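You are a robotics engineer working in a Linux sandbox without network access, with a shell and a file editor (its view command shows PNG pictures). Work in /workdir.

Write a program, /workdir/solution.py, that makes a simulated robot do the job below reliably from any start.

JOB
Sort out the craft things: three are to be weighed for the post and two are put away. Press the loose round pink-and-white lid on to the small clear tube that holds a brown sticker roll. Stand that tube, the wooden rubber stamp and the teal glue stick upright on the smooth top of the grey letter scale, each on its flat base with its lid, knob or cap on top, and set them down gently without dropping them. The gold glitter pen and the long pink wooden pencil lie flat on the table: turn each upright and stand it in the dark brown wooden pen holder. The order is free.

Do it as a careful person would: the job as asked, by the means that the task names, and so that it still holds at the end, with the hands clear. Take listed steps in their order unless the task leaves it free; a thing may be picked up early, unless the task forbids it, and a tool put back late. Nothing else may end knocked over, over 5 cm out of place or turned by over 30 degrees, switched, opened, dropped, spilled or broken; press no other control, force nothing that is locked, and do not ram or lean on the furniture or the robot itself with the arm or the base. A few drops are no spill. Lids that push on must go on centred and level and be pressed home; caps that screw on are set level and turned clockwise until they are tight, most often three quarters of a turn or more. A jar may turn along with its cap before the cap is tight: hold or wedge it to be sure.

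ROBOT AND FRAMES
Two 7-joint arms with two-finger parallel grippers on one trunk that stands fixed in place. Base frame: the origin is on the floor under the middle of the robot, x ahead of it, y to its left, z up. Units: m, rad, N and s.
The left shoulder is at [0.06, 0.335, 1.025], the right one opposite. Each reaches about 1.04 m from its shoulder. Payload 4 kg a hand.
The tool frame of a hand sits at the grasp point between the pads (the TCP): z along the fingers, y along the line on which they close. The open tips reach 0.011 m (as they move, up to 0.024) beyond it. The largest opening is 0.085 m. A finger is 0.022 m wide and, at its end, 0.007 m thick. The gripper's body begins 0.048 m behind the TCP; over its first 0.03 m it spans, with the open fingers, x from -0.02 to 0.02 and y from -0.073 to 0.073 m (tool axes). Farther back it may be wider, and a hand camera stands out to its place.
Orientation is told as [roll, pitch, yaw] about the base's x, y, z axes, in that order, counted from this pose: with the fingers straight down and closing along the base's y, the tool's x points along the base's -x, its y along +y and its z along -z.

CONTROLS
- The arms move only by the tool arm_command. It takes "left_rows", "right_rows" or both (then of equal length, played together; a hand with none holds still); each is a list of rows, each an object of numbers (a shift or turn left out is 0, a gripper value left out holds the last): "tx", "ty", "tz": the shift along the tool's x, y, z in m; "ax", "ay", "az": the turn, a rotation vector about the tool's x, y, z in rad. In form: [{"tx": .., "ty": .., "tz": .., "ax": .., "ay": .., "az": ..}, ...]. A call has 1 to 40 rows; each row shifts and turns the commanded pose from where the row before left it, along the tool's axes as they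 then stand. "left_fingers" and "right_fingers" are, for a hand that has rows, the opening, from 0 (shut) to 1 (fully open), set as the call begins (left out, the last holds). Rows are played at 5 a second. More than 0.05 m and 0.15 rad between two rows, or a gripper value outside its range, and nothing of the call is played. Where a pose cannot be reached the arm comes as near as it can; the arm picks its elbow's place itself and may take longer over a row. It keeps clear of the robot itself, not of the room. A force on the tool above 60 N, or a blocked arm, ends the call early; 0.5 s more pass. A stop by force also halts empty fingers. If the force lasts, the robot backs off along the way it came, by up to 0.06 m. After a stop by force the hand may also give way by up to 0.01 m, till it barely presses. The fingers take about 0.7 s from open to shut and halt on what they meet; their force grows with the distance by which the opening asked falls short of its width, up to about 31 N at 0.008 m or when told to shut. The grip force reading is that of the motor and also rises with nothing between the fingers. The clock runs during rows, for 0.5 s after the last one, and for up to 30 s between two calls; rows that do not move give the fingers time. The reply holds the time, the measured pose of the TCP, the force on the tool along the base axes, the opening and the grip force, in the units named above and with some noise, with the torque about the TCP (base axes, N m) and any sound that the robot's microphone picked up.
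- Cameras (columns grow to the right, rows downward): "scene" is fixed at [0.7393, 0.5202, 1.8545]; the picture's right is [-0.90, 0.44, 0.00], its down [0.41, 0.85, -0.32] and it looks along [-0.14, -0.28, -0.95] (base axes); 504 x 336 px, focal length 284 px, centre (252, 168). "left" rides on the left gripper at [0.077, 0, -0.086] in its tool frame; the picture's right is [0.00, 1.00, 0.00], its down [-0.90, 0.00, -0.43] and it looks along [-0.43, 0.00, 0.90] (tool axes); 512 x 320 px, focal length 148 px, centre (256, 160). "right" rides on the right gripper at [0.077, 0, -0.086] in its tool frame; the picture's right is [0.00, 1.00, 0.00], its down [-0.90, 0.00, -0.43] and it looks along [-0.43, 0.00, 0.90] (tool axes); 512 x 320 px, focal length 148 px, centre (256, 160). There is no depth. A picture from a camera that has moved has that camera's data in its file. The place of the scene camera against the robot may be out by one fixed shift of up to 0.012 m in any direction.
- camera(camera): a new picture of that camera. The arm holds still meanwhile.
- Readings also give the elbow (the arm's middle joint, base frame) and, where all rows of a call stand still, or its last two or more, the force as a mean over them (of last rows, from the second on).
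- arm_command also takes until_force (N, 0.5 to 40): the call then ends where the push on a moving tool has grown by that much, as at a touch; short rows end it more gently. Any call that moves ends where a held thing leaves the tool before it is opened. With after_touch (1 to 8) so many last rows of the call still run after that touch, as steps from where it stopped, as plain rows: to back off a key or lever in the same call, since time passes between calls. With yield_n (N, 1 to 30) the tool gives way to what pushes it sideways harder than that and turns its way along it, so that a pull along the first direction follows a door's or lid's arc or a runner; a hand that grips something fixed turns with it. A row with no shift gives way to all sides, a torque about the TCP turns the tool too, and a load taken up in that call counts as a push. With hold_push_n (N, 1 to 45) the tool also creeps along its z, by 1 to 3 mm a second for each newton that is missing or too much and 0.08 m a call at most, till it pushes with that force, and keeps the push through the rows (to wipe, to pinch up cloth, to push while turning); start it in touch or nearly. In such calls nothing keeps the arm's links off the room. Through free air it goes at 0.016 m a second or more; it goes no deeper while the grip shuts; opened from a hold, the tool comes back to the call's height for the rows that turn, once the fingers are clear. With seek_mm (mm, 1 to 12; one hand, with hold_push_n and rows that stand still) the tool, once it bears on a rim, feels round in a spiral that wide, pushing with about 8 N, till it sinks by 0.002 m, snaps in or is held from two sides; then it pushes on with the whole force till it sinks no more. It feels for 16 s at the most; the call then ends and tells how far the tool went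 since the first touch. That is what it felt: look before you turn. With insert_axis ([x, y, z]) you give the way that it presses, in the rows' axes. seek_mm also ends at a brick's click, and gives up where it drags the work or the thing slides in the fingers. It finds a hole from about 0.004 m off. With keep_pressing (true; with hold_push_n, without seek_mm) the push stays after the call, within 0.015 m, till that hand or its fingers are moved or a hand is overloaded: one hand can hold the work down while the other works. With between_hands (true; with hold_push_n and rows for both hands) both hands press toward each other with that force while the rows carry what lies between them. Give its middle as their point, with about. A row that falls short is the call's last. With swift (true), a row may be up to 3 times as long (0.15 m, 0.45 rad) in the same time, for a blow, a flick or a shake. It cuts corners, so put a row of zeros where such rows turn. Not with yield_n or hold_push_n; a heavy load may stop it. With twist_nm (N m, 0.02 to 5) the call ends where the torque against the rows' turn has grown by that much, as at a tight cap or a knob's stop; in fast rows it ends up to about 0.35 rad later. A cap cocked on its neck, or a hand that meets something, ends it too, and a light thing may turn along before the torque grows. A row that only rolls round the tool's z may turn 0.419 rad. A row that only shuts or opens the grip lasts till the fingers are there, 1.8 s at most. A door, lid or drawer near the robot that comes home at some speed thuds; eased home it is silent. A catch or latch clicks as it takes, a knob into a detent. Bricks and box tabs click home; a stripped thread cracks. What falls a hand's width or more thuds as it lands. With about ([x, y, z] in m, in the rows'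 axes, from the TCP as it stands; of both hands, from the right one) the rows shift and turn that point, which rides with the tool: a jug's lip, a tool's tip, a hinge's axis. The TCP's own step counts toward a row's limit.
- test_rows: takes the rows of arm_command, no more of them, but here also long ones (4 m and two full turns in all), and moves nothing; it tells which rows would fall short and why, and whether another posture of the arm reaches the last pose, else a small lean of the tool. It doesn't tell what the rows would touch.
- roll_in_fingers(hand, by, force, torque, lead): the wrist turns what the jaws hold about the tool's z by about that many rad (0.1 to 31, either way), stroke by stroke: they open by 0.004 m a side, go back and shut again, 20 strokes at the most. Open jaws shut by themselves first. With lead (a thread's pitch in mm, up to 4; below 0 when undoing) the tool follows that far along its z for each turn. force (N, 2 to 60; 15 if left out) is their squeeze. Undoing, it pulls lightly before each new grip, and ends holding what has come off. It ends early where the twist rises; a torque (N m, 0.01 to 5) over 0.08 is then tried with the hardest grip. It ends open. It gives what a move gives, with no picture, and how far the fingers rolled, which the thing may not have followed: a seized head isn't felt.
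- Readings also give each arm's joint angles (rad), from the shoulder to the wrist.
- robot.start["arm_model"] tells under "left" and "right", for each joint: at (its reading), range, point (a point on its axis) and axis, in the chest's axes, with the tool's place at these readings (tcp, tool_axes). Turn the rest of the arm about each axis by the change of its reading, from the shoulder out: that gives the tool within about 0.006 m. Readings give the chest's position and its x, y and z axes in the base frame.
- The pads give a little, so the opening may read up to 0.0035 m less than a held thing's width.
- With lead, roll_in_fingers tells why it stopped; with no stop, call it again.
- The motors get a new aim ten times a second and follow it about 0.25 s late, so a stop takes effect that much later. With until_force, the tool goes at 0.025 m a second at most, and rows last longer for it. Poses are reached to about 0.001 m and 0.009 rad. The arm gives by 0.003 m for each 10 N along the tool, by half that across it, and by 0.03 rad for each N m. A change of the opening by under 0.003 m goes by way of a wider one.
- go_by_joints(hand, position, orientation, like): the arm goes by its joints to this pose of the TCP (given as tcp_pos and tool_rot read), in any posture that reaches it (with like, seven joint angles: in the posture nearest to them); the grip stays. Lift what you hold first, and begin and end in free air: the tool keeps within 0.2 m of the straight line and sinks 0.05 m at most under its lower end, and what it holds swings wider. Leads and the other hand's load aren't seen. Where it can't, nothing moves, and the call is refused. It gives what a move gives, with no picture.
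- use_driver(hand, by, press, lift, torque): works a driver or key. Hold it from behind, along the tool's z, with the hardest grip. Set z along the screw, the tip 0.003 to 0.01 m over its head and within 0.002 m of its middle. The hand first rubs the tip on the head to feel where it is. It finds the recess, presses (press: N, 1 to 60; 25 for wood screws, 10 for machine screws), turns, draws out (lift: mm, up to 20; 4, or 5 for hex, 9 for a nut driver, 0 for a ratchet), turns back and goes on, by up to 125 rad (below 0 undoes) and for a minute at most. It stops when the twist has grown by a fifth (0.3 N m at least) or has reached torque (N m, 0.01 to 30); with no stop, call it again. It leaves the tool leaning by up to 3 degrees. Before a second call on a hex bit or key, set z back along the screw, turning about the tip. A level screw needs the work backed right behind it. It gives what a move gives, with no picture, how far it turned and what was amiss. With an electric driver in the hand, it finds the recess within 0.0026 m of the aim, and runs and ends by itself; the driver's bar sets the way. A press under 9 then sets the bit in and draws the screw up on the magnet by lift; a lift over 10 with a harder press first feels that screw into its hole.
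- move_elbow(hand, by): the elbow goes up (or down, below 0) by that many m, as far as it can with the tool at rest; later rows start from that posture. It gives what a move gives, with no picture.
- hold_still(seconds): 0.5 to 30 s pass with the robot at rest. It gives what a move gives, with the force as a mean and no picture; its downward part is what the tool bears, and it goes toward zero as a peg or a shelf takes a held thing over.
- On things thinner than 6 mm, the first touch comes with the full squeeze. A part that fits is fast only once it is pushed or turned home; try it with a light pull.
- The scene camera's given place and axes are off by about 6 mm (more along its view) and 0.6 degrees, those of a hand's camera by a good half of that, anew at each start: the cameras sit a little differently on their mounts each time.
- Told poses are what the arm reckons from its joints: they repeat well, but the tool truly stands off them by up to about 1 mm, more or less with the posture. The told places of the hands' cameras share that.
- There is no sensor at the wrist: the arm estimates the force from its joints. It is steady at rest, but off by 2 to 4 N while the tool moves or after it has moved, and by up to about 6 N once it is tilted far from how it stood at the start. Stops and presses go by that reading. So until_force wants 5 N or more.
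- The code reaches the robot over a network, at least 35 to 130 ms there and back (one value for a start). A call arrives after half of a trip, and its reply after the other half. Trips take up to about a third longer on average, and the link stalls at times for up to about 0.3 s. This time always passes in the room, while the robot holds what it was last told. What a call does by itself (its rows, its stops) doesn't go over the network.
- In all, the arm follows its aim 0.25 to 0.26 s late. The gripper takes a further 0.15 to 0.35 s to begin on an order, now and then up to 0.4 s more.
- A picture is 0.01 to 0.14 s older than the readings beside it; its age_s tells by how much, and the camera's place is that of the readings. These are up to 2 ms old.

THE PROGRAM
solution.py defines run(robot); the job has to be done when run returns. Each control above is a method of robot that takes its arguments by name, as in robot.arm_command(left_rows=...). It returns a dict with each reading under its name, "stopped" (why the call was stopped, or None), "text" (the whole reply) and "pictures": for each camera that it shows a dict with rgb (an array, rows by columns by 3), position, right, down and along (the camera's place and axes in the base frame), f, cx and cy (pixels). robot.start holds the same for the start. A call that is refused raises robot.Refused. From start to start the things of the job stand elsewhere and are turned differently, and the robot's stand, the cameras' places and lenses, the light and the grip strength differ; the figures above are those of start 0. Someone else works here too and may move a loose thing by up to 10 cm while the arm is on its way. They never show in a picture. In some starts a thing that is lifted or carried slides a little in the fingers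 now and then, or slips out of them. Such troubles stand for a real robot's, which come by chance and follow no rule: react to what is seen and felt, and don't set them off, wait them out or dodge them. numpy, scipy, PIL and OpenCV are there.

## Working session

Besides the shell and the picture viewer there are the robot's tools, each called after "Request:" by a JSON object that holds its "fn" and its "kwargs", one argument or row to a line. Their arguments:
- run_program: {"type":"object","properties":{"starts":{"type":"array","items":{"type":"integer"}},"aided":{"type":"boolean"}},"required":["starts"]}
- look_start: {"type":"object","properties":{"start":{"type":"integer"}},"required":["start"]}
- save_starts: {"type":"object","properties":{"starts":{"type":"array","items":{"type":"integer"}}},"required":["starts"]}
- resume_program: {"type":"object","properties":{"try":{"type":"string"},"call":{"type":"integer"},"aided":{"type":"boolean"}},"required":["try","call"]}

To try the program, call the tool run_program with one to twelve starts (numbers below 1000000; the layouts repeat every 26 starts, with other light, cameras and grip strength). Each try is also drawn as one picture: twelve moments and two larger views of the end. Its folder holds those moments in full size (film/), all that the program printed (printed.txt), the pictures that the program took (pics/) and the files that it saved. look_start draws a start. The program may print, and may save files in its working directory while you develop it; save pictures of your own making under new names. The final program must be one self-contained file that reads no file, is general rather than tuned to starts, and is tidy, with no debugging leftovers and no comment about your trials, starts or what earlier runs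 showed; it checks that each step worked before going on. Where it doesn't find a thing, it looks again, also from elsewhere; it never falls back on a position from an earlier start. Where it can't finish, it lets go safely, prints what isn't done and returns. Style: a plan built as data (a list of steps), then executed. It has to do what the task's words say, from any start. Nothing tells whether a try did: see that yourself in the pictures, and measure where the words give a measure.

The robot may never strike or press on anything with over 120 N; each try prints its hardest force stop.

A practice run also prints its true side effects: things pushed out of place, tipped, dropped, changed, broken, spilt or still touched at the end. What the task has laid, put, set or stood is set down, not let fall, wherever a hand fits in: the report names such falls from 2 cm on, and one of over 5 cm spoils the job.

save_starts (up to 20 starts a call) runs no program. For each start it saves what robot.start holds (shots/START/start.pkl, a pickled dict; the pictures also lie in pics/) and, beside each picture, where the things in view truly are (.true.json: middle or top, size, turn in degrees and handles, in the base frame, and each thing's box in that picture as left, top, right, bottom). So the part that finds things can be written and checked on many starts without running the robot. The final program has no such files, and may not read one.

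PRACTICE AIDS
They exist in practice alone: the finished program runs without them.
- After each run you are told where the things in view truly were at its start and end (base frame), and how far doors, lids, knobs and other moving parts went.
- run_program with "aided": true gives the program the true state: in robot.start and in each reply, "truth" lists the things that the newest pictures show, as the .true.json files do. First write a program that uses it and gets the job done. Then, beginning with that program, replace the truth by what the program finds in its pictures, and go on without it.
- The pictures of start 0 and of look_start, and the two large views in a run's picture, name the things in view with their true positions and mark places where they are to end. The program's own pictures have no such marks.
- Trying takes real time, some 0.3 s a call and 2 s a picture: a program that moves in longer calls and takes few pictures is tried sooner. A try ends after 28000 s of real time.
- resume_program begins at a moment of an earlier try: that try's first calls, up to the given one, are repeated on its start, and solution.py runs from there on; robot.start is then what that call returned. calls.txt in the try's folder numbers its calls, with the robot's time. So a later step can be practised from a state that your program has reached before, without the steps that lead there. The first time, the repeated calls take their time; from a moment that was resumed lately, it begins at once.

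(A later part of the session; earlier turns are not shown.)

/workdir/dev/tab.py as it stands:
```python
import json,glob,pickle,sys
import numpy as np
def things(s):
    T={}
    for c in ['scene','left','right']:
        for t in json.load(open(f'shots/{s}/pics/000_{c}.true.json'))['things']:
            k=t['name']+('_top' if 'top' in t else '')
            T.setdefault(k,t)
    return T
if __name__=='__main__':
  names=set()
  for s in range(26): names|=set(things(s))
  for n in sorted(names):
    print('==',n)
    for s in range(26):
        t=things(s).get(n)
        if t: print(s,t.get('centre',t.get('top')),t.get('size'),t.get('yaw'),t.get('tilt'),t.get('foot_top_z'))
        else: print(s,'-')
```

View /workdir/dev/scenes0.png

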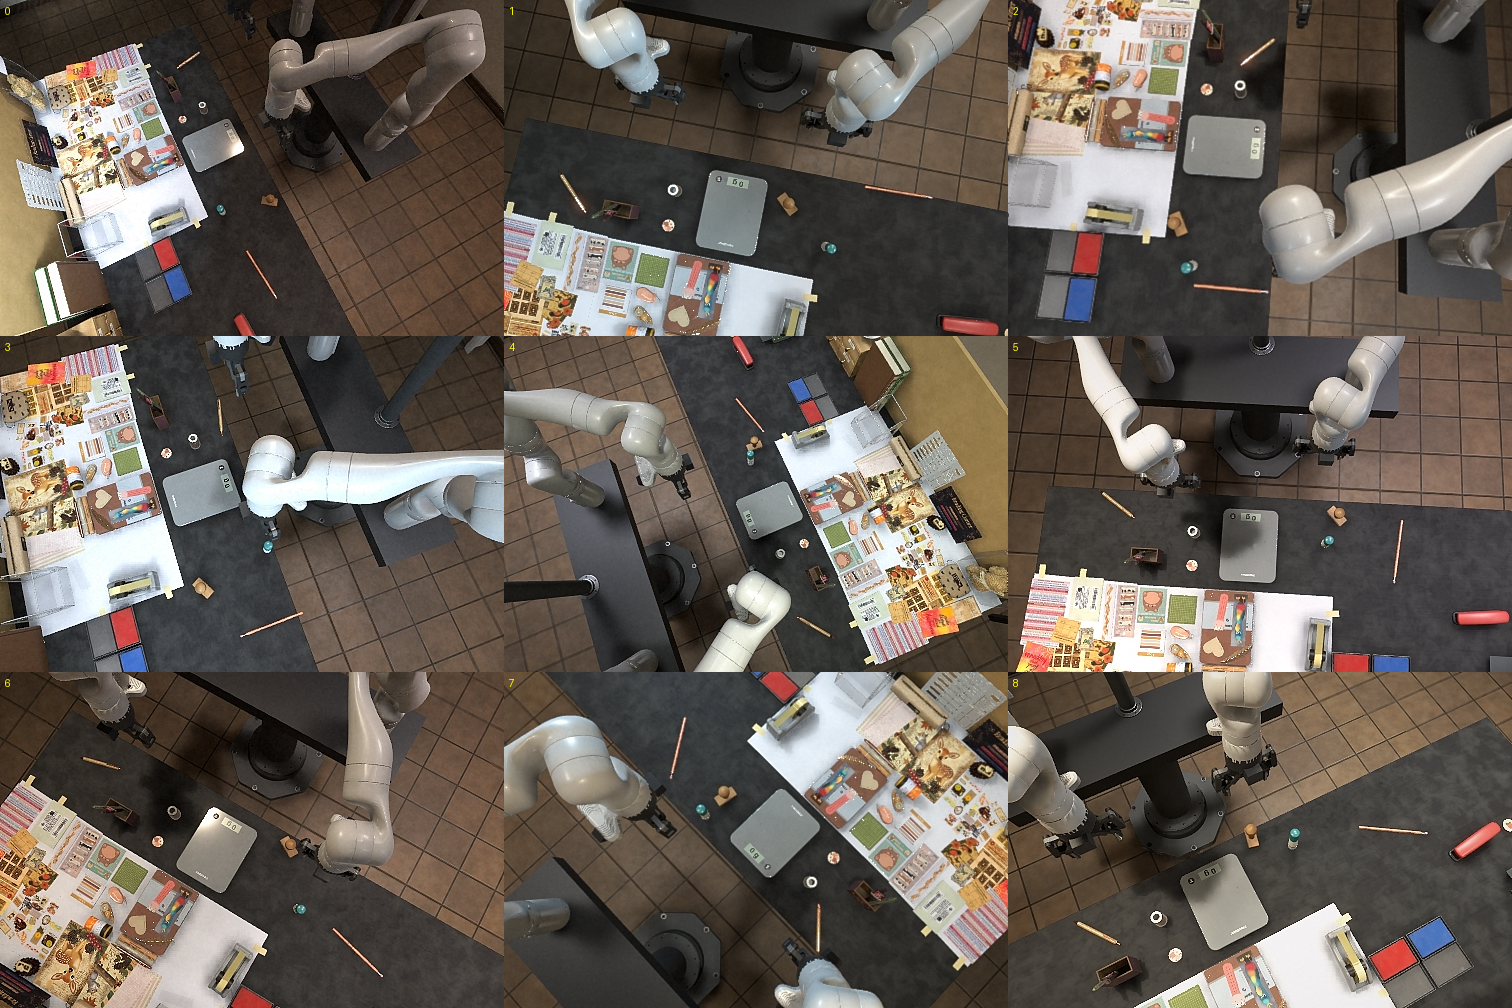

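View /workdir/dev/scenes1.png

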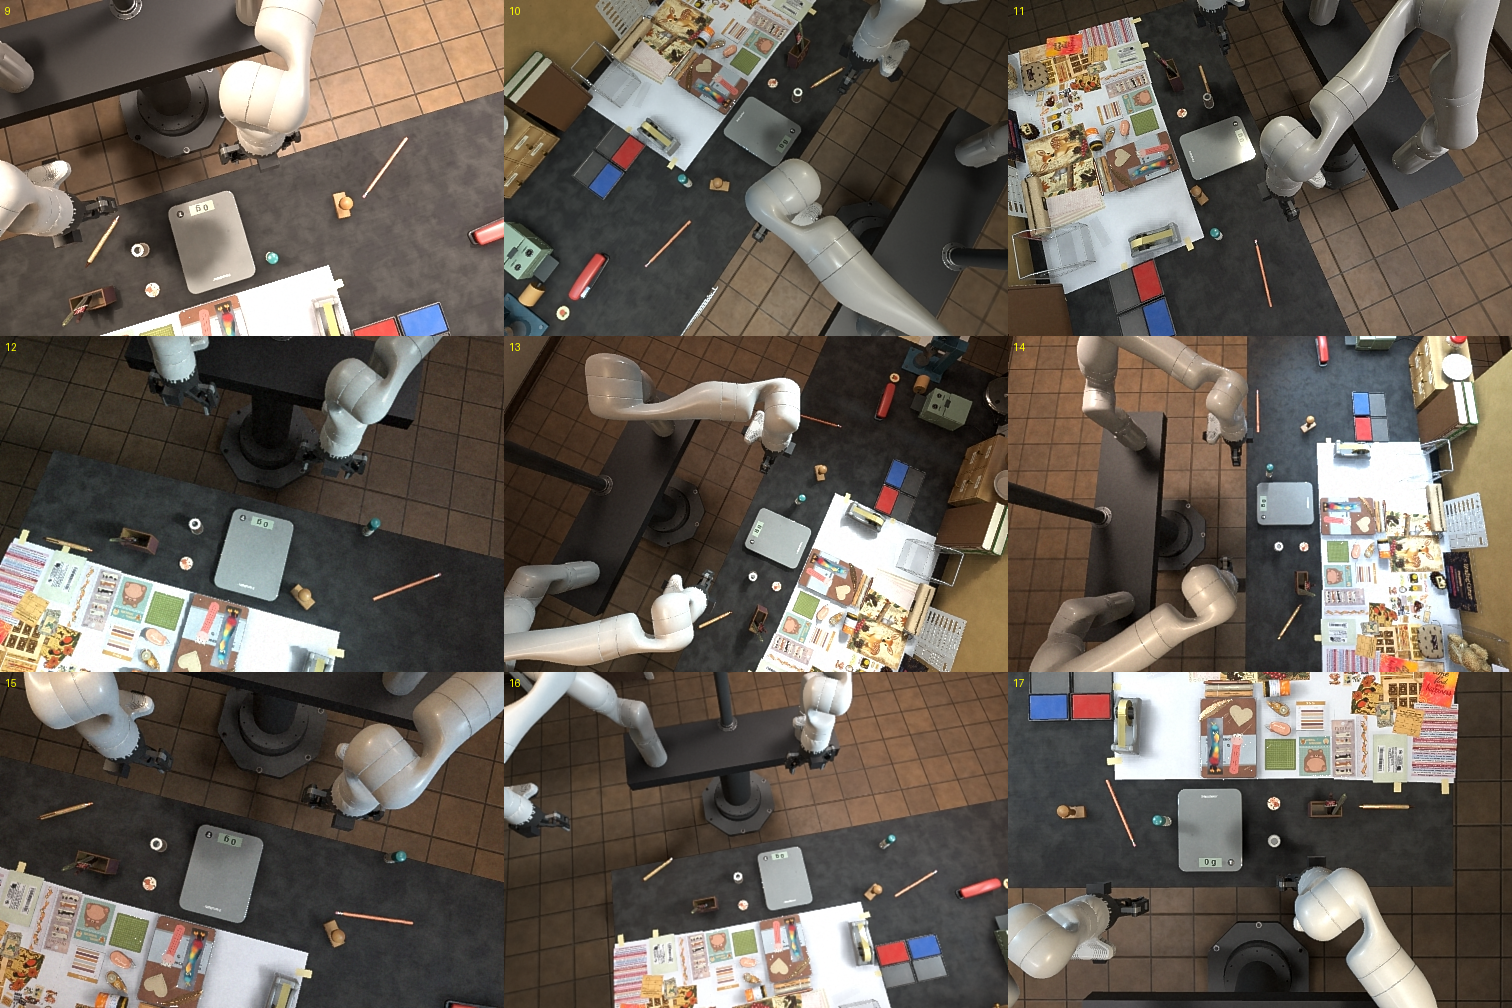

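View /workdir/dev/big_left.png

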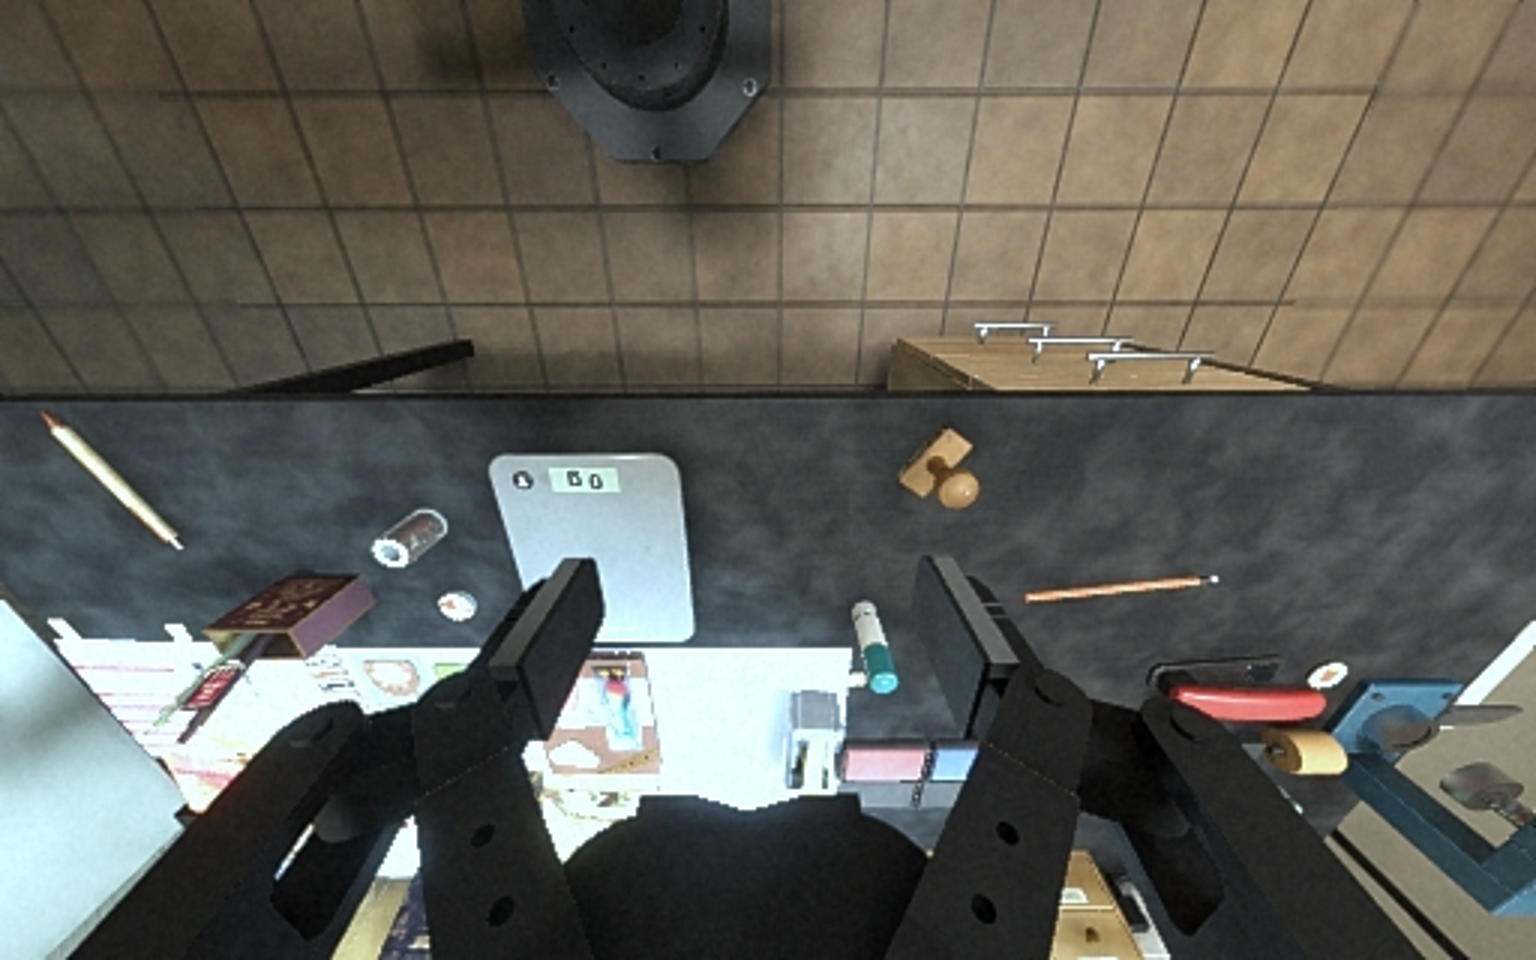

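```bash
cd /workdir; cat > solution.py <<'E'
import numpy as np, pickle, os, time
from scipy.spatial.transform import Rotation as Rot
R0=np.diag([-1.,1,-1])
def rot(r,p,y): return Rot.from_euler('xyz',[r,p,y]).as_matrix()@R0
def tool(head,lean=0,flip=True):
    # head: heading; lean: fingers lean outward along heading; camera on the far side if flip
    R=Rot.from_euler('z',head).as_matrix()@Rot.from_euler('y',-lean).as_matrix()@R0
    return R@np.diag([-1.,-1,1]) if flip else R
LOG=[]
class A:
    def __init__(s,robot): s.r=robot; s.st=robot.start
    def pose(s,h): return np.array(s.st[h+'_tcp_pos']),rot(*s.st[h+'_tool_rot'])
    def rows(s,h,p,R,rv=None):
        p0,Ra=s.pose(h)
        if rv is None: rv=Rot.from_matrix(R@Ra.T).as_rotvec()
        n=int(max(1,np.ceil(np.linalg.norm(p-p0)/0.04),np.ceil(np.linalg.norm(rv)/0.14)))
        out=[];Rc=Ra
        for i in range(n):
            t=Rc.T@(p-p0)/n; a=Rc.T@rv/n
            out.append(dict(tx=t[0],ty=t[1],tz=t[2],ax=a[0],ay=a[1],az=a[2]))
            Rc=Rc@Rot.from_rotvec(a).as_matrix()
        return [{k:float(v) for k,v in r.items()} for r in out]
    def move(s,h,p,R,rv=None,**k):
        p=np.array(p,float)
        t=time.time()
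        r=s.r.arm_command(**{h+'_rows':s.rows(h,p,R,rv)},**k); s.st=r
        q,Rq=s.pose(h)
        print('move',h,p.round(4),'err',((q-p)*1000).round(1),np.degrees(Rot.from_matrix(Rq@R.T).magnitude()).round(2),r['stopped'],r[h+'_joint angles'],list(r['pictures']),r['time_s'],round(time.time()-t,2))
        return r
    def look(s,h,tag):
        t=time.time()
        r=s.r.camera(camera=h); LOG.append((tag,h,r)); print('look',tag,round(time.time()-t,2)); return r
def run(robot):
    print(os.getcwd(), os.listdir('.'), os.path.exists('/workdir/dev/tab.py'))
    a=A(robot)
    T={t['name']:np.array(t['centre']) for t in robot.start['truth']['things'] if 'centre' in t} if isinstance(robot.start['truth'],dict) else {t['name']:np.array(t['centre']) for t in robot.start['truth'] if 'centre' in t}
    print(T)
    for h,sgn in (('right',1),('left',1)):
        p,R=a.pose(h)
        for s in (1,-1):
            rows=[dict(az=s*np.pi)]
            print(h,s,robot.test_rows(**{h+'_rows':rows})['text'])
    h='right'
    r=robot.go_by_joints(hand=h,position=[0.55,-0.25,1.0],orientation=[0,0.0,np.pi]); a.st=r; print(r['text'])
    a.look(h,'survey')
    r=a.move(h,[0.65,-0.15,0.95],tool(0.3,0.45)); print(r['text']); print(r.keys())
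    a.look(h,'survey2')
    for n,dz in (('sticker tube',0.07),('sticker tube lid',0.06),('sticker tube lid',0.025)):
        a.move(h,T[n]+[0,0,dz],tool(0.3,0.35)); a.look(h,n)
    a.move(h,T['sticker tube lid']+[0,0,0.2],tool(0.3,0.35))
    a.move(h,T['pen holder']+[-0.06,0.02,0.17],tool(0,0.45)); a.look(h,'holder')
    a.move(h,T['pen holder']+[-0.06,0.02,0.13],tool(0,1.4)); a.look(h,'holder')
    a.move(h,T['pen holder']+[-0.06,0.02,0.2],tool(0,0.4))
    a.move(h,T['glitter pen']+[0,0,0.2],tool(0,0.2)); a.look(h,'pen')
    a.move(h,T['glitter pen']+[0,0,0.06],tool(0,0.2)); a.look(h,'pen')
    a.move(h,T['glitter pen']+[0,0,0.25],tool(0,0.2))
    h='left'
    r=robot.go_by_joints(hand=h,position=[0.55,0.3,1.0],orientation=[0,0.0,np.pi]); a.st=r; print(r['text'])
    a.look(h,'survey')
    for n,dz in (('rubber stamp',0.09),('glue stick',0.09),('pencil',0.07)):
        a.move(h,[*T[n][:2],0.95],tool(0.0,0.45))
        a.move(h,T[n]+[0,0,dz],tool(0.0,0.45)); a.look(h,n)
        a.move(h,[*T[n][:2],0.95],tool(0.0,0.45))
    pickle.dump(LOG,open('log.pkl','wb'))
E
```

```text
(no output)
```

Request:
{"fn": "run_program", "kwargs": {
  "starts": [3],
  "aided": true
}}

```text
start 3: the program ran to its end; ended at 48 s after 39 calls; force stops 0; side effects: none; picture: runs/003_start3/film.png
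truly, at the start (base frame, m): sticker tube middle [0.6, -0.12, 0.776], turned -90.0 degrees; rubber stamp middle [0.715, 0.336, 0.789], turned -61.0 degrees; letter scale pan top [0.648, 0.05, 0.768], turned -90.0 degrees; glue stick middle [0.494, 0.29, 0.798], turned -28.0 degrees; glitter pen middle [0.49, -0.185, 0.756], turned 77.0 degrees; pen holder top [0.68, -0.25, 0.753], turned -90.0 degrees; pencil middle [0.558, 0.502, 0.754], turned -180.0 degrees; letter scale middle [0.63, 0.05, 0.759], turned -90.0 degrees; letter scale tare button middle [0.544, -0.005, 0.769], slid to -0.0 (shut 0.0, open 0.002); sticker roll middle [0.6, -0.12, 0.776], turned -90.0 degrees; book charm pen middle [0.688, -0.26, 0.828], turned -160.0 degrees; gel pen middle [0.69, -0.283, 0.824], turned 170.0 degrees; pen holder middle [0.68, -0.25, 0.789], turned -90.0 degrees; sticker tube lid middle [0.7, -0.12, 0.753], turned -90.0 degrees
truly, at the end (base frame, m): sticker tube middle [0.6, -0.12, 0.776], turned -90.0 degrees; rubber stamp middle [0.715, 0.336, 0.789], turned -61.0 degrees; letter scale pan top [0.648, 0.05, 0.768], turned -90.0 degrees; glue stick middle [0.494, 0.29, 0.798], turned -28.0 degrees; glitter pen middle [0.49, -0.185, 0.756], turned 77.0 degrees; pen holder top [0.68, -0.25, 0.753], turned -90.0 degrees; pencil middle [0.558, 0.502, 0.754], turned -180.0 degrees; sticker roll middle [0.6, -0.12, 0.776], turned -90.0 degrees; book charm pen middle [0.688, -0.26, 0.828], turned -160.0 degrees; gel pen middle [0.69, -0.283, 0.824], turned 170.0 degrees; pen holder middle [0.68, -0.25, 0.789], turned -90.0 degrees; letter scale tare button middle [0.544, -0.005, 0.769], slid to -0.0 (shut 0.0, open 0.002); sticker tube lid middle [0.7, -0.12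, 0.753], turned -90.0 degrees; letter scale middle [0.63, 0.05, 0.759], turned -90.0 degrees; stapler middle [0.805, 0.74, 0.766], turned -84.0 degrees; bear sticky note pack middle [0.826, -0.23, 0.752], turned -90.0 degrees
truly, parts that move: letter scale tare button slides from 0 (shut) to 2 (open) mm: -0 at the start, -0 to -0 on the way, -0 at the end
1.438, -0.41] [] 19.1 3.82
look holder 2.48
move right [ 0.62  -0.23   0.989] err [-0.  -0.4  0.1] 0.21 None [0.531, 0.424, 0.449, 1.627, -0.18, 0.733, -0.045] [] 21.9 4.08
move right [ 0.49  -0.185  0.956] err [ 0.2 -0.2 -0.9] 0.31 None [0.71, 0.323, 0.442, 1.831, -0.101, 0.824, -0.243] [] 23.3 1.98
look pen 1.33
move right [ 0.49  -0.185  0.816] err [-0.4 -0.3 -0.2] 0.23 None [0.595, 0.567, 0.307, 2.011, -0.239, 0.405, -0.14] [] 24.7 2.04
look pen 1.79
move right [ 0.49  -0.185  1.006] err [0.5 0.2 0.7] 0.33 None [0.7, 0.262, 0.422, 1.724, -0.059, 0.986, -0.267] [] 26.4 2.16
time_s: 34.1
left_tcp_pos: [0.55, 0.3, 0.9998]
left_tool_rot: [0.002, -0.002, 3.138]
left_wrist_force: [-0.4, -0.4, -0.9]
left_wrist_torque: [0.1, 0.04, -0.15]
left_finger_gap: 0.0851
left_grasp_force: 0.0
left_joint angles: [0.387, 0.496, 0.532, 1.408, -0.255, 1.307, 0.162]
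left_elbow: [0.25, 0.2591, 1.3929]
right_tcp_pos: [0.4908, -0.1851, 1.0063]
right_tool_rot: [0.002, 0.199, -3.136]
right_wrist_force: [-1.0, -0.6, -0.7]
right_wrist_torque: [0.14, -0.07, -0.07]
right_finger_gap: 0.0851
right_grasp_force: 0.1
right_joint angles: [0.7, 0.264, 0.422, 1.723, -0.058, 0.988, -0.267]
right_elbow: [0.15, -0.2619, 1.4299]
chest position: [-0.0001, 0.0001, 1.0247]
chest axes: [[1.0, 0.0, 0.0], [0.0, 1.0, 0.0], [0.0, 0.0, 1.0]]
look survey 2.0
move left [0.715 0.336 0.95 ] err [0.  1.3 0.7] 0.27 None [0.257, 0.63, 0.459, 1.44, -0.454, 0.71, 0.346] [] 35.7 2.25
move left [0.715 0.336 0.879] err [0.3 0.1 0.5] 0.32 None [0.211, 0.712, 0.374, 1.532, -0.513, 0.524, 0.414] [] 36.8 1.57
look rubber stamp 1.24
move left [0.715 0.336 0.95 ] err [-0.8 -0.4  0.2] 0.61 None [0.265, 0.625, 0.464, 1.461, -0.466, 0.686, 0.363] [] 37.8 1.37
move left [0.494 0.29  0.95 ] err [0.4 0.1 0.2] 0.25 None [0.646, 0.176, 0.602, 2.157, -0.188, 0.396, 0.087] [] 39.7 3.0
move left [0.494 0.29  0.888] err [-0.4  0.3  0.1] 0.51 None [0.44, 0.309, 0.384, 2.248, -0.407, 0.176, 0.283] [] 40.8 2.42
look glue stick 1.16
move left [0.494 0.29  0.95 ] err [-0.6  0.   0.6] 0.43 None [0.66, 0.173, 0.62, 2.162, -0.197, 0.391, 0.099] [] 41.9 1.47
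move left [0.558 0.502 0.95 ] err [-0.1  0.8  0.7] 0.45 None [-0.101, 0.379, 0.457, 1.864, -0.661, 0.623, 0.979] [] 43.9 2.84
move left [0.558 0.502 0.824] err [ 1.5 -1.7  0.2] 0.36 None [-0.374, 0.604, 0.098, 1.993, -1.096, 0.281, 1.471] [] 46.1 3.12
look pencil 1.9
move left [0.558 0.502 0.95 ] err [-1.4  0.9 -0.9] 0.28 None [-0.12, 0.38, 0.443, 1.864, -0.67, 0.628, 0.998] [] 48.3 2.63
```

```bash
cd /workdir; ls -R runs/003_start3 | head -70; head -c 5500 runs/003_start3/printed.txt; head -20 runs/003_start3/calls.txt | cut -c1-200
```

```text
runs/003_start3:
calls.txt
film
film.png
log.pkl
pics
printed.txt
solution.py

runs/003_start3/film:
00_0s.png
01_8s.png
02_8s.png
03_13s.png
04_19s.png
05_25s.png
06_25s.png
07_34s.png
08_40s.png
09_46s.png
10_46s.png
11_48s.png

runs/003_start3/pics:
000_left.json
000_left.png
000_right.json
000_right.png
000_scene.json
000_scene.png
007_right.json
007_right.png
009_right.json
009_right.png
011_right.json
011_right.png
013_right.json
013_right.png
016_right.json
016_right.png
019_right.json
019_right.png
022_right.json
022_right.png
025_right.json
025_right.png
028_right.json
028_right.png
032_left.json
032_left.png
035_left.json
035_left.png
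040_left.json
040_left.png
045_left.json
045_left.png
/workdir/runs/003_start3 ['.link', 'solution.py', 'printed.txt', 'pics'] True
{'sticker tube': array([ 0.6  , -0.12 ,  0.776]), 'rubber stamp': array([0.715, 0.336, 0.789]), 'glue stick': array([0.494, 0.29 , 0.798]), 'glitter pen': array([ 0.49 , -0.185,  0.756]), 'pencil': array([0.558, 0.502, 0.754]), 'letter scale': array([0.63 , 0.05 , 0.759]), 'letter scale tare button': array([ 0.544, -0.005,  0.769]), 'sticker roll': array([ 0.6  , -0.12 ,  0.776]), 'book charm pen': array([ 0.688, -0.26 ,  0.828]), 'gel pen': array([ 0.69 , -0.283,  0.824]), 'pen holder': array([ 0.68 , -0.25 ,  0.789]), 'sticker tube lid': array([ 0.7  , -0.12 ,  0.753])}
right 1 every row is in reach
right -1 right hand would fall short: row 1 (row 1: joint 6, 7 at its end (1 is at the shoulder); short by 0.001 m and 1.745 rad; another posture of the arm reaches the last pose)
left 1 left hand would fall short: row 1 (row 1: joint 6, 7 at its end (1 is at the shoulder); short by 0.002 m and 1.902 rad; another posture of the arm reaches the last pose)
left -1 every row is in reach
time_s: 7.9
left_tcp_pos: [0.4926, 0.2297, 0.9942]
left_tool_rot: [0.0, 0.0, 0.0]
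left_wrist_force: [-0.6, 0.5, -0.3]
left_wrist_torque: [0.07, 0.0, -0.05]
left_finger_gap: 0.0851
left_grasp_force: 0.1
left_joint angles: [-0.297, 0.483, -0.796, 1.555, 0.358, 1.253, 2.587]
left_elbow: [0.2408, 0.3929, 1.3989]
right_tcp_pos: [0.5501, -0.2504, 0.9998]
right_tool_rot: [-0.004, 0.0, -3.142]
right_wrist_force: [-0.2, -0.4, -0.4]
right_wrist_torque: [0.02, 0.04, -0.09]
right_finger_gap: 0.0851
right_grasp_force: 0.1
right_joint angles: [0.503, 0.511, 0.567, 1.391, -0.278, 1.316, 0.077]
right_elbow: [0.2461, -0.235, 1.3901]
chest position: [-0.0001, 0.0001, 1.0247]
chest axes: [[1.0, 0.0, 0.0], [0.0, 1.0, 0.0], [0.0, 0.0, 1.0]]
look survey 2.26
move right [ 0.65 -0.15  0.95] err [-0.9  0.4 -0.3] 0.27 None [0.55, 0.541, 0.394, 1.587, -0.377, 0.627, 0.304] [] 9.5 2.23
time_s: 9.5
left_tcp_pos: [0.4926, 0.2297, 0.9942]
left_tool_rot: [0.0, 0.0, 0.0]
left_wrist_force: [-0.6, 0.8, 0.5]
left_wrist_torque: [0.0, 0.02, 0.04]
left_finger_gap: 0.0851
left_grasp_force: 0.1
left_joint angles: [-0.295, 0.483, -0.796, 1.555, 0.358, 1.253, 2.587]
left_elbow: [0.2408, 0.3929, 1.3989]
right_tcp_pos: [0.6491, -0.1496, 0.9497]
right_tool_rot: [0.002, 0.447, -2.844]
right_wrist_force: [0.1, -0.5, -0.5]
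right_wrist_torque: [0.11, 0.01, 0.01]
right_finger_gap: 0.0851
right_grasp_force: 0.1
right_joint angles: [0.55, 0.541, 0.394, 1.587, -0.377, 0.627, 0.304]
right_elbow: [0.2501, -0.2201, 1.384]
right joints allow a turn about the tool's z of: [3.84, -3.84]
chest position: [-0.0001, 0.0001, 1.0247]
chest axes: [[1.0, 0.0001, 0.0], [-0.0001, 1.0, 0.0], [0.0, 0.0, 1.0]]
dict_keys(['stopped', 'text', 'time_s', 'left_tcp_pos', 'left_tool_rot', 'left_wrist_force', 'left_wrist_torque', 'left_finger_gap', 'left_grasp_force', 'left_joint angles', 'left_elbow', 'right_tcp_pos', 'right_tool_rot', 'right_wrist_force', 'right_wrist_torque', 'right_finger_gap', 'right_grasp_force', 'right_joint angles', 'right_elbow', "right joints allow a turn about the tool's z of", 'chest position', 'chest axes', 'truth', 'pictures'])
look survey2 2.79
move right [ 0.6   -0.12   0.846] err [ 1.3  0.  -0.4] 0.36 None [0.616, 0.661, 0.353, 1.731, -0.435, 0.457, 0.29] [] 10.7 1.81
look sticker tube 1.96
move right [ 0.7   -0.12   0.813] err [ 0.2 -0.2 -0.9] 0.22 None [0.492, 0.88, 0.323, 1.379, -0.435, 0.595, 0.298] [] 12.1 1.83
look sticker tube lid 1.33
move right [ 0.7   -0.12   0.778] err [-1.3  0.   1. ] 0.07 None [0.476, 0.925, 0.291, 1.4, -0.45, 0.522, 0.318] [] 13.1 1.44
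look sticker tube lid 2.01
move right [ 0.7   -0.12   0.953] err [ 0.5 -0.4  0.2] 0.14 None [0.527, 0.716, 0.41, 1.216, -0.354, 0.92, 0.211] [] 14.8 2.37
move right [ 0.62  -0.23   0.959] err [-0.1 -0.1 -0.6] 0.3 None [0.639, 0.459, 0.588, 1.742, -0.335, 0.578, 0.087] [] 16.3 2.27
look holder 1.2
move right [ 0.62  -0.23   0.919] err [-0.5  0.7  0.7] 0.4 None [0.705, 0.955, 0.447, 2.431, -0.335, -1.438, -0.41] [] 19.1 3.82
look holder 2.48
move right [ 0.62  -0.23   0.989] err [-0.  -0.4  0.1] 0.21 None [0.531, 0.424, 0.449, 1.627, -0.18, 0.733, -0.045] [] 21.9 4.08
move right [ 0.49  -0.185  0.956] err [ 0.2 -0.2 -0.9] 0.31 None [0.71, 0.323, 0.442, 1.831, -0.101, 0.824, -0.243] [] 23.3 1.98
look pen 1.33
move right [ 0.49  -0.185  0.816] err [-0.4 -0.3 -0.2] 0.23 None [0.595, 0.567, 0.307, 2.011, -0.239, 0.405, -0.14] [] 24.7 2.04
look pen 1.79
move right [ 0.49  -0.185  1.006] err [0.5 0.2 0.7] 0.33 None [0.7, 0.262, 0.422, 1.724, -0.059, 0.986, -0.267] [] 26.4 2.16
time_s: 34.1
left_tcp_pos: [0.55, 0.3, 0.9998]
left_tool_rot: [0.002, -0.002, 3.138]
left_wrist_force: [-0.4, -0.4, -0.9]
left_wrist_torque: [0.1, 0.04, -0.15]
left_finger_gap: 0.0851
left_grasp_force: 0.0
left_joint angles: [0.387, 0.496, 0.532, 1.408, -0.255, 1.307, 0.162]
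left_elbow: [0.25, 0.2591, 1.3929]
right_tcp_pos: [0.4908, -0.1851, 1.0063]
right_tool_rot: [0.002, 0.199, -3.136]
right_wrist_force: [-1.0, -0.6, -0.7]
right_wrist_torque: [0.14, -0.07, -0.07]
right_finger_gap: 0.0851
right_grasp_force: 0.1
right_joint angles: [0.7, 0.264, 0.422, 1.723, -0.058, 0.988, -0.267]
right_elbow: [0.15, -0.2619, 1.4299]
chest position: [-0.0001, 0.0001, 1.0247]
chest axes: [[1.0, 0.0, 0.0], [0.0, 1.0, 0.0], [0.0, 0.0, 1.0]]
look survey 2.0
move left [0.715 0.336 0.95 ] err [0.  1.3 0.7] 0.27 None [0.257, 0.63, 0.459, 1.44, -0.454, 0.71, 0.346] [] 35.7 2.25
move left 1 0.1 s test_rows
2 0.1 s test_rows
3 0.2 s test_rows
4 0.2 s test_rows
5 7.9 s go_by_joints
6 8.0 s camera
7 9.5 s arm_command
8 9.5 s camera
9 10.7 s arm_command
10 10.8 s camera
11 12.1 s arm_command
12 12.1 s camera
13 13.1 s arm_command
14 13.1 s camera
15 14.8 s arm_command
16 16.3 s arm_command
17 16.4 s camera
18 19.1 s arm_command
19 19.1 s camera
20 21.9 s arm_command
```

```bash
cd /workdir; cat > dev/sheet.py <<'E'
import sys,pickle,numpy as np
from PIL import Image,ImageDraw
def sheet(ims,out,cols=3,scale=1.0,labels=None):
    w=int(max(i.shape[1] for i in ims)*scale);h=int(max(i.shape[0] for i in ims)*scale)
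    rows=(len(ims)+cols-1)//cols
    W=Image.new('RGB',(w*cols,h*rows))
    for k,a in enumerate(ims):
        im=Image.fromarray(np.ascontiguousarray(a)).resize((int(a.shape[1]*scale),int(a.shape[0]*scale)),Image.BICUBIC)
        if labels: ImageDraw.Draw(im).text((3,3),str(labels[k]),fill=(255,255,0))
        W.paste(im,((k%cols)*w,(k//cols)*h))
    W.save(out)
E
python3 -c "
import sys;sys.path.insert(0,'dev')
from sheet import *
L=pickle.load(open('runs/003_start3/log.pkl','rb'))
sheet([r['pictures'][h]['rgb'] for t,h,r in L],'dev/v.png',3,1.0,[t for t,h,r in L])
sheet([L[i][2]['pictures'][L[i][1]]['rgb'][y:y+130,x:x+130] for i,x,y in [(2,190,100),(3,190,90),(4,190,110),(2,240,40),(5,200,70),(6,200,130)]],'dev/v2.png',3,3.8)
print(L[0][2].keys()); print({k:v for k,v in L[3][2]['pictures']['right'].items() if k!='rgb'})
"
```

```text
dict_keys(['stopped', 'text', 'taken', 'truth', 'pictures'])
{'position': array([ 0.7418, -0.108 ,  0.9189]), 'right': array([ 0.295 , -0.9555, -0.0013]), 'down': array([-0.9512, -0.2937,  0.0943]), 'along': array([-0.0905, -0.0266, -0.9955]), 'f': 148.1, 'cx': 256.0, 'cy': 160.0, 'age_s': 0.031}
```

View /workdir/dev/v.png

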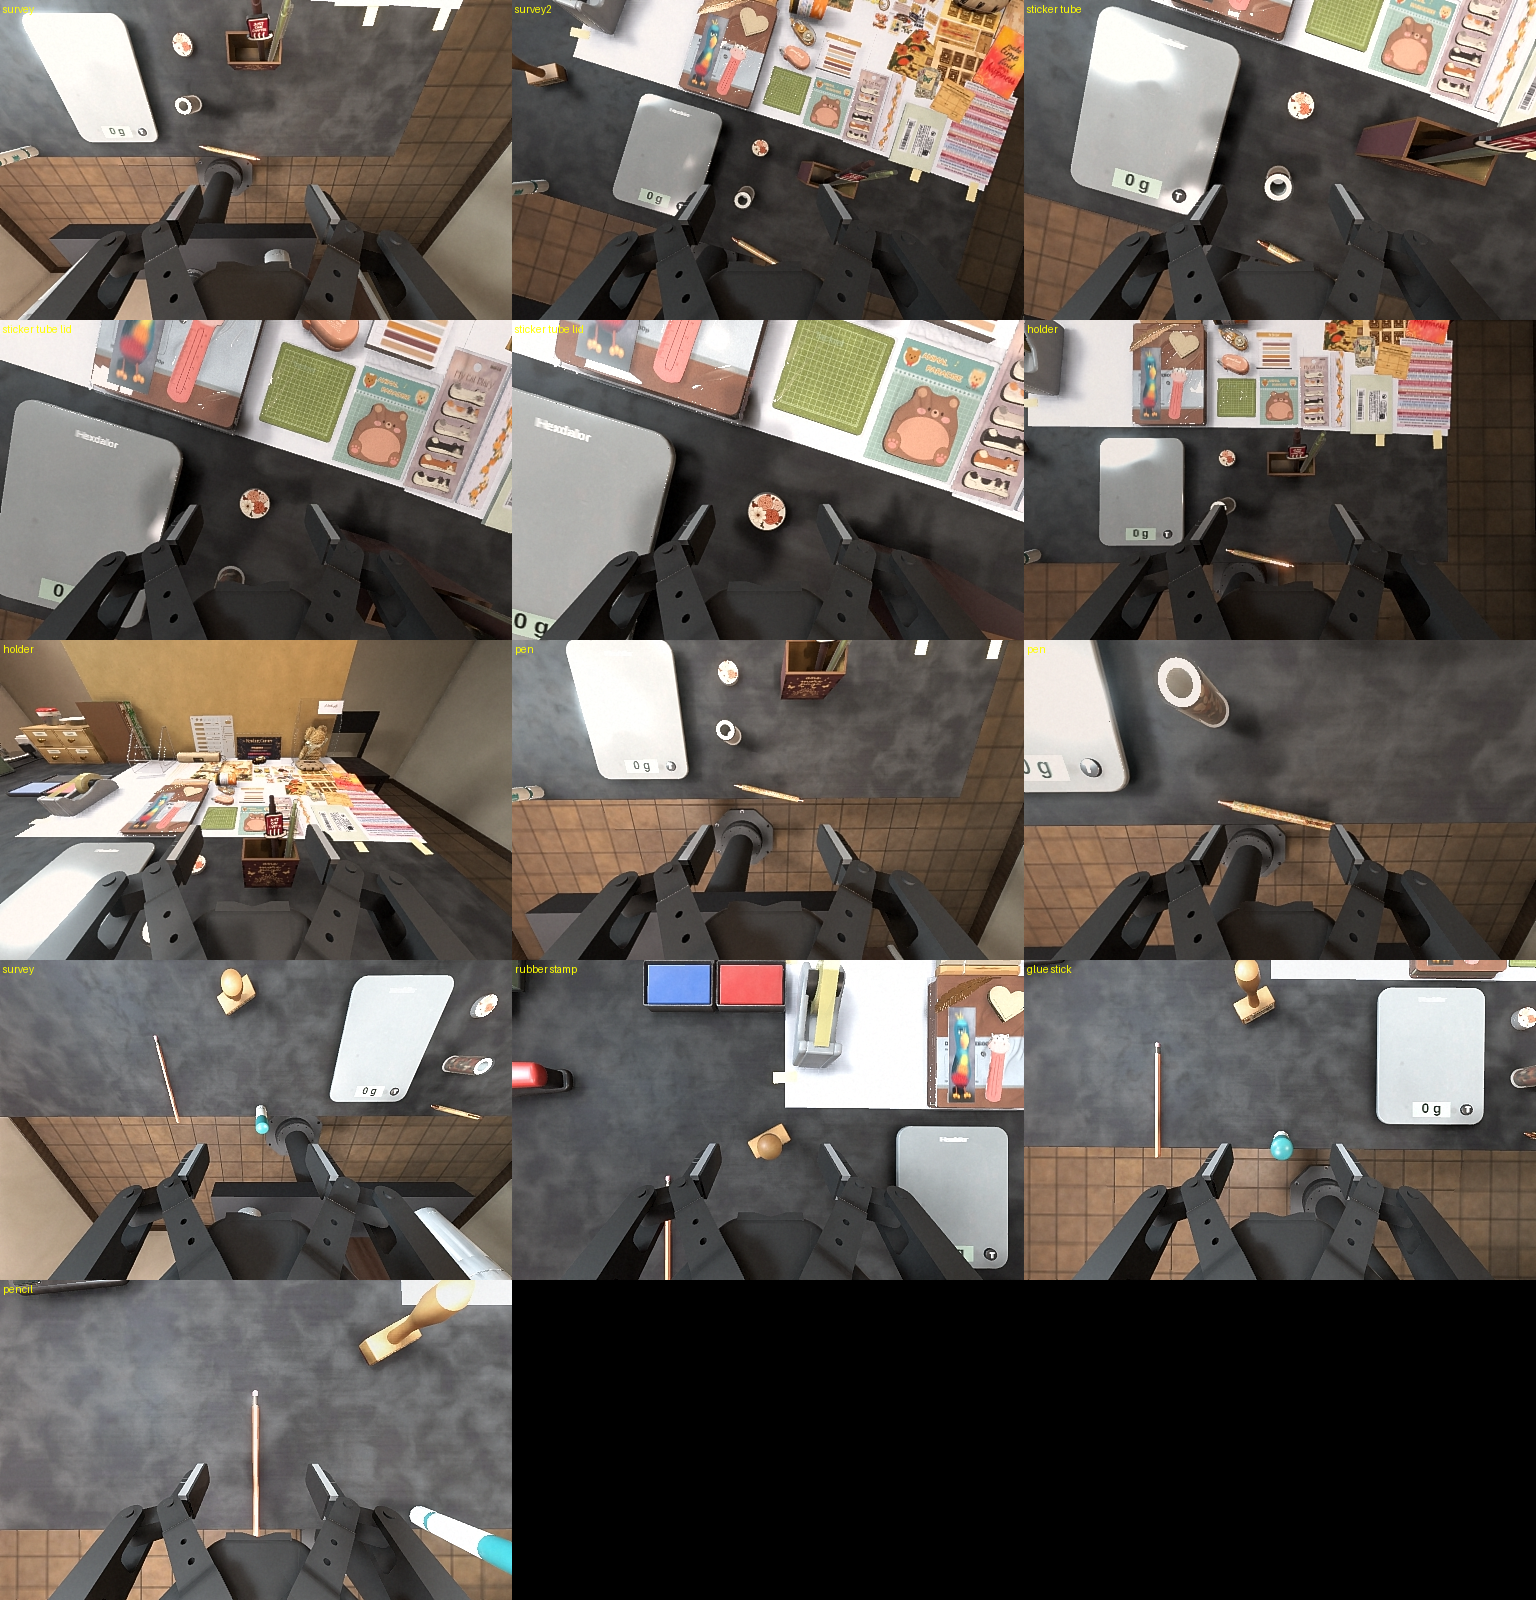

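```bash
cd /workdir; python3 -c "
import sys;sys.path.insert(0,'dev')
from sheet import *
L=pickle.load(open('runs/003_start3/log.pkl','rb'))
sheet([L[i][2]['pictures'][L[i][1]]['rgb'][y:y+110,x:x+130] for i,x,y in [(2,190,130),(4,190,130),(8,110,0),(5,200,90),(6,200,145),(0,190,0),(8,190,130),(9,390,20),(12,340,0)]],'dev/v2.png',3,3.8)
"
```

```text
(no output)
```

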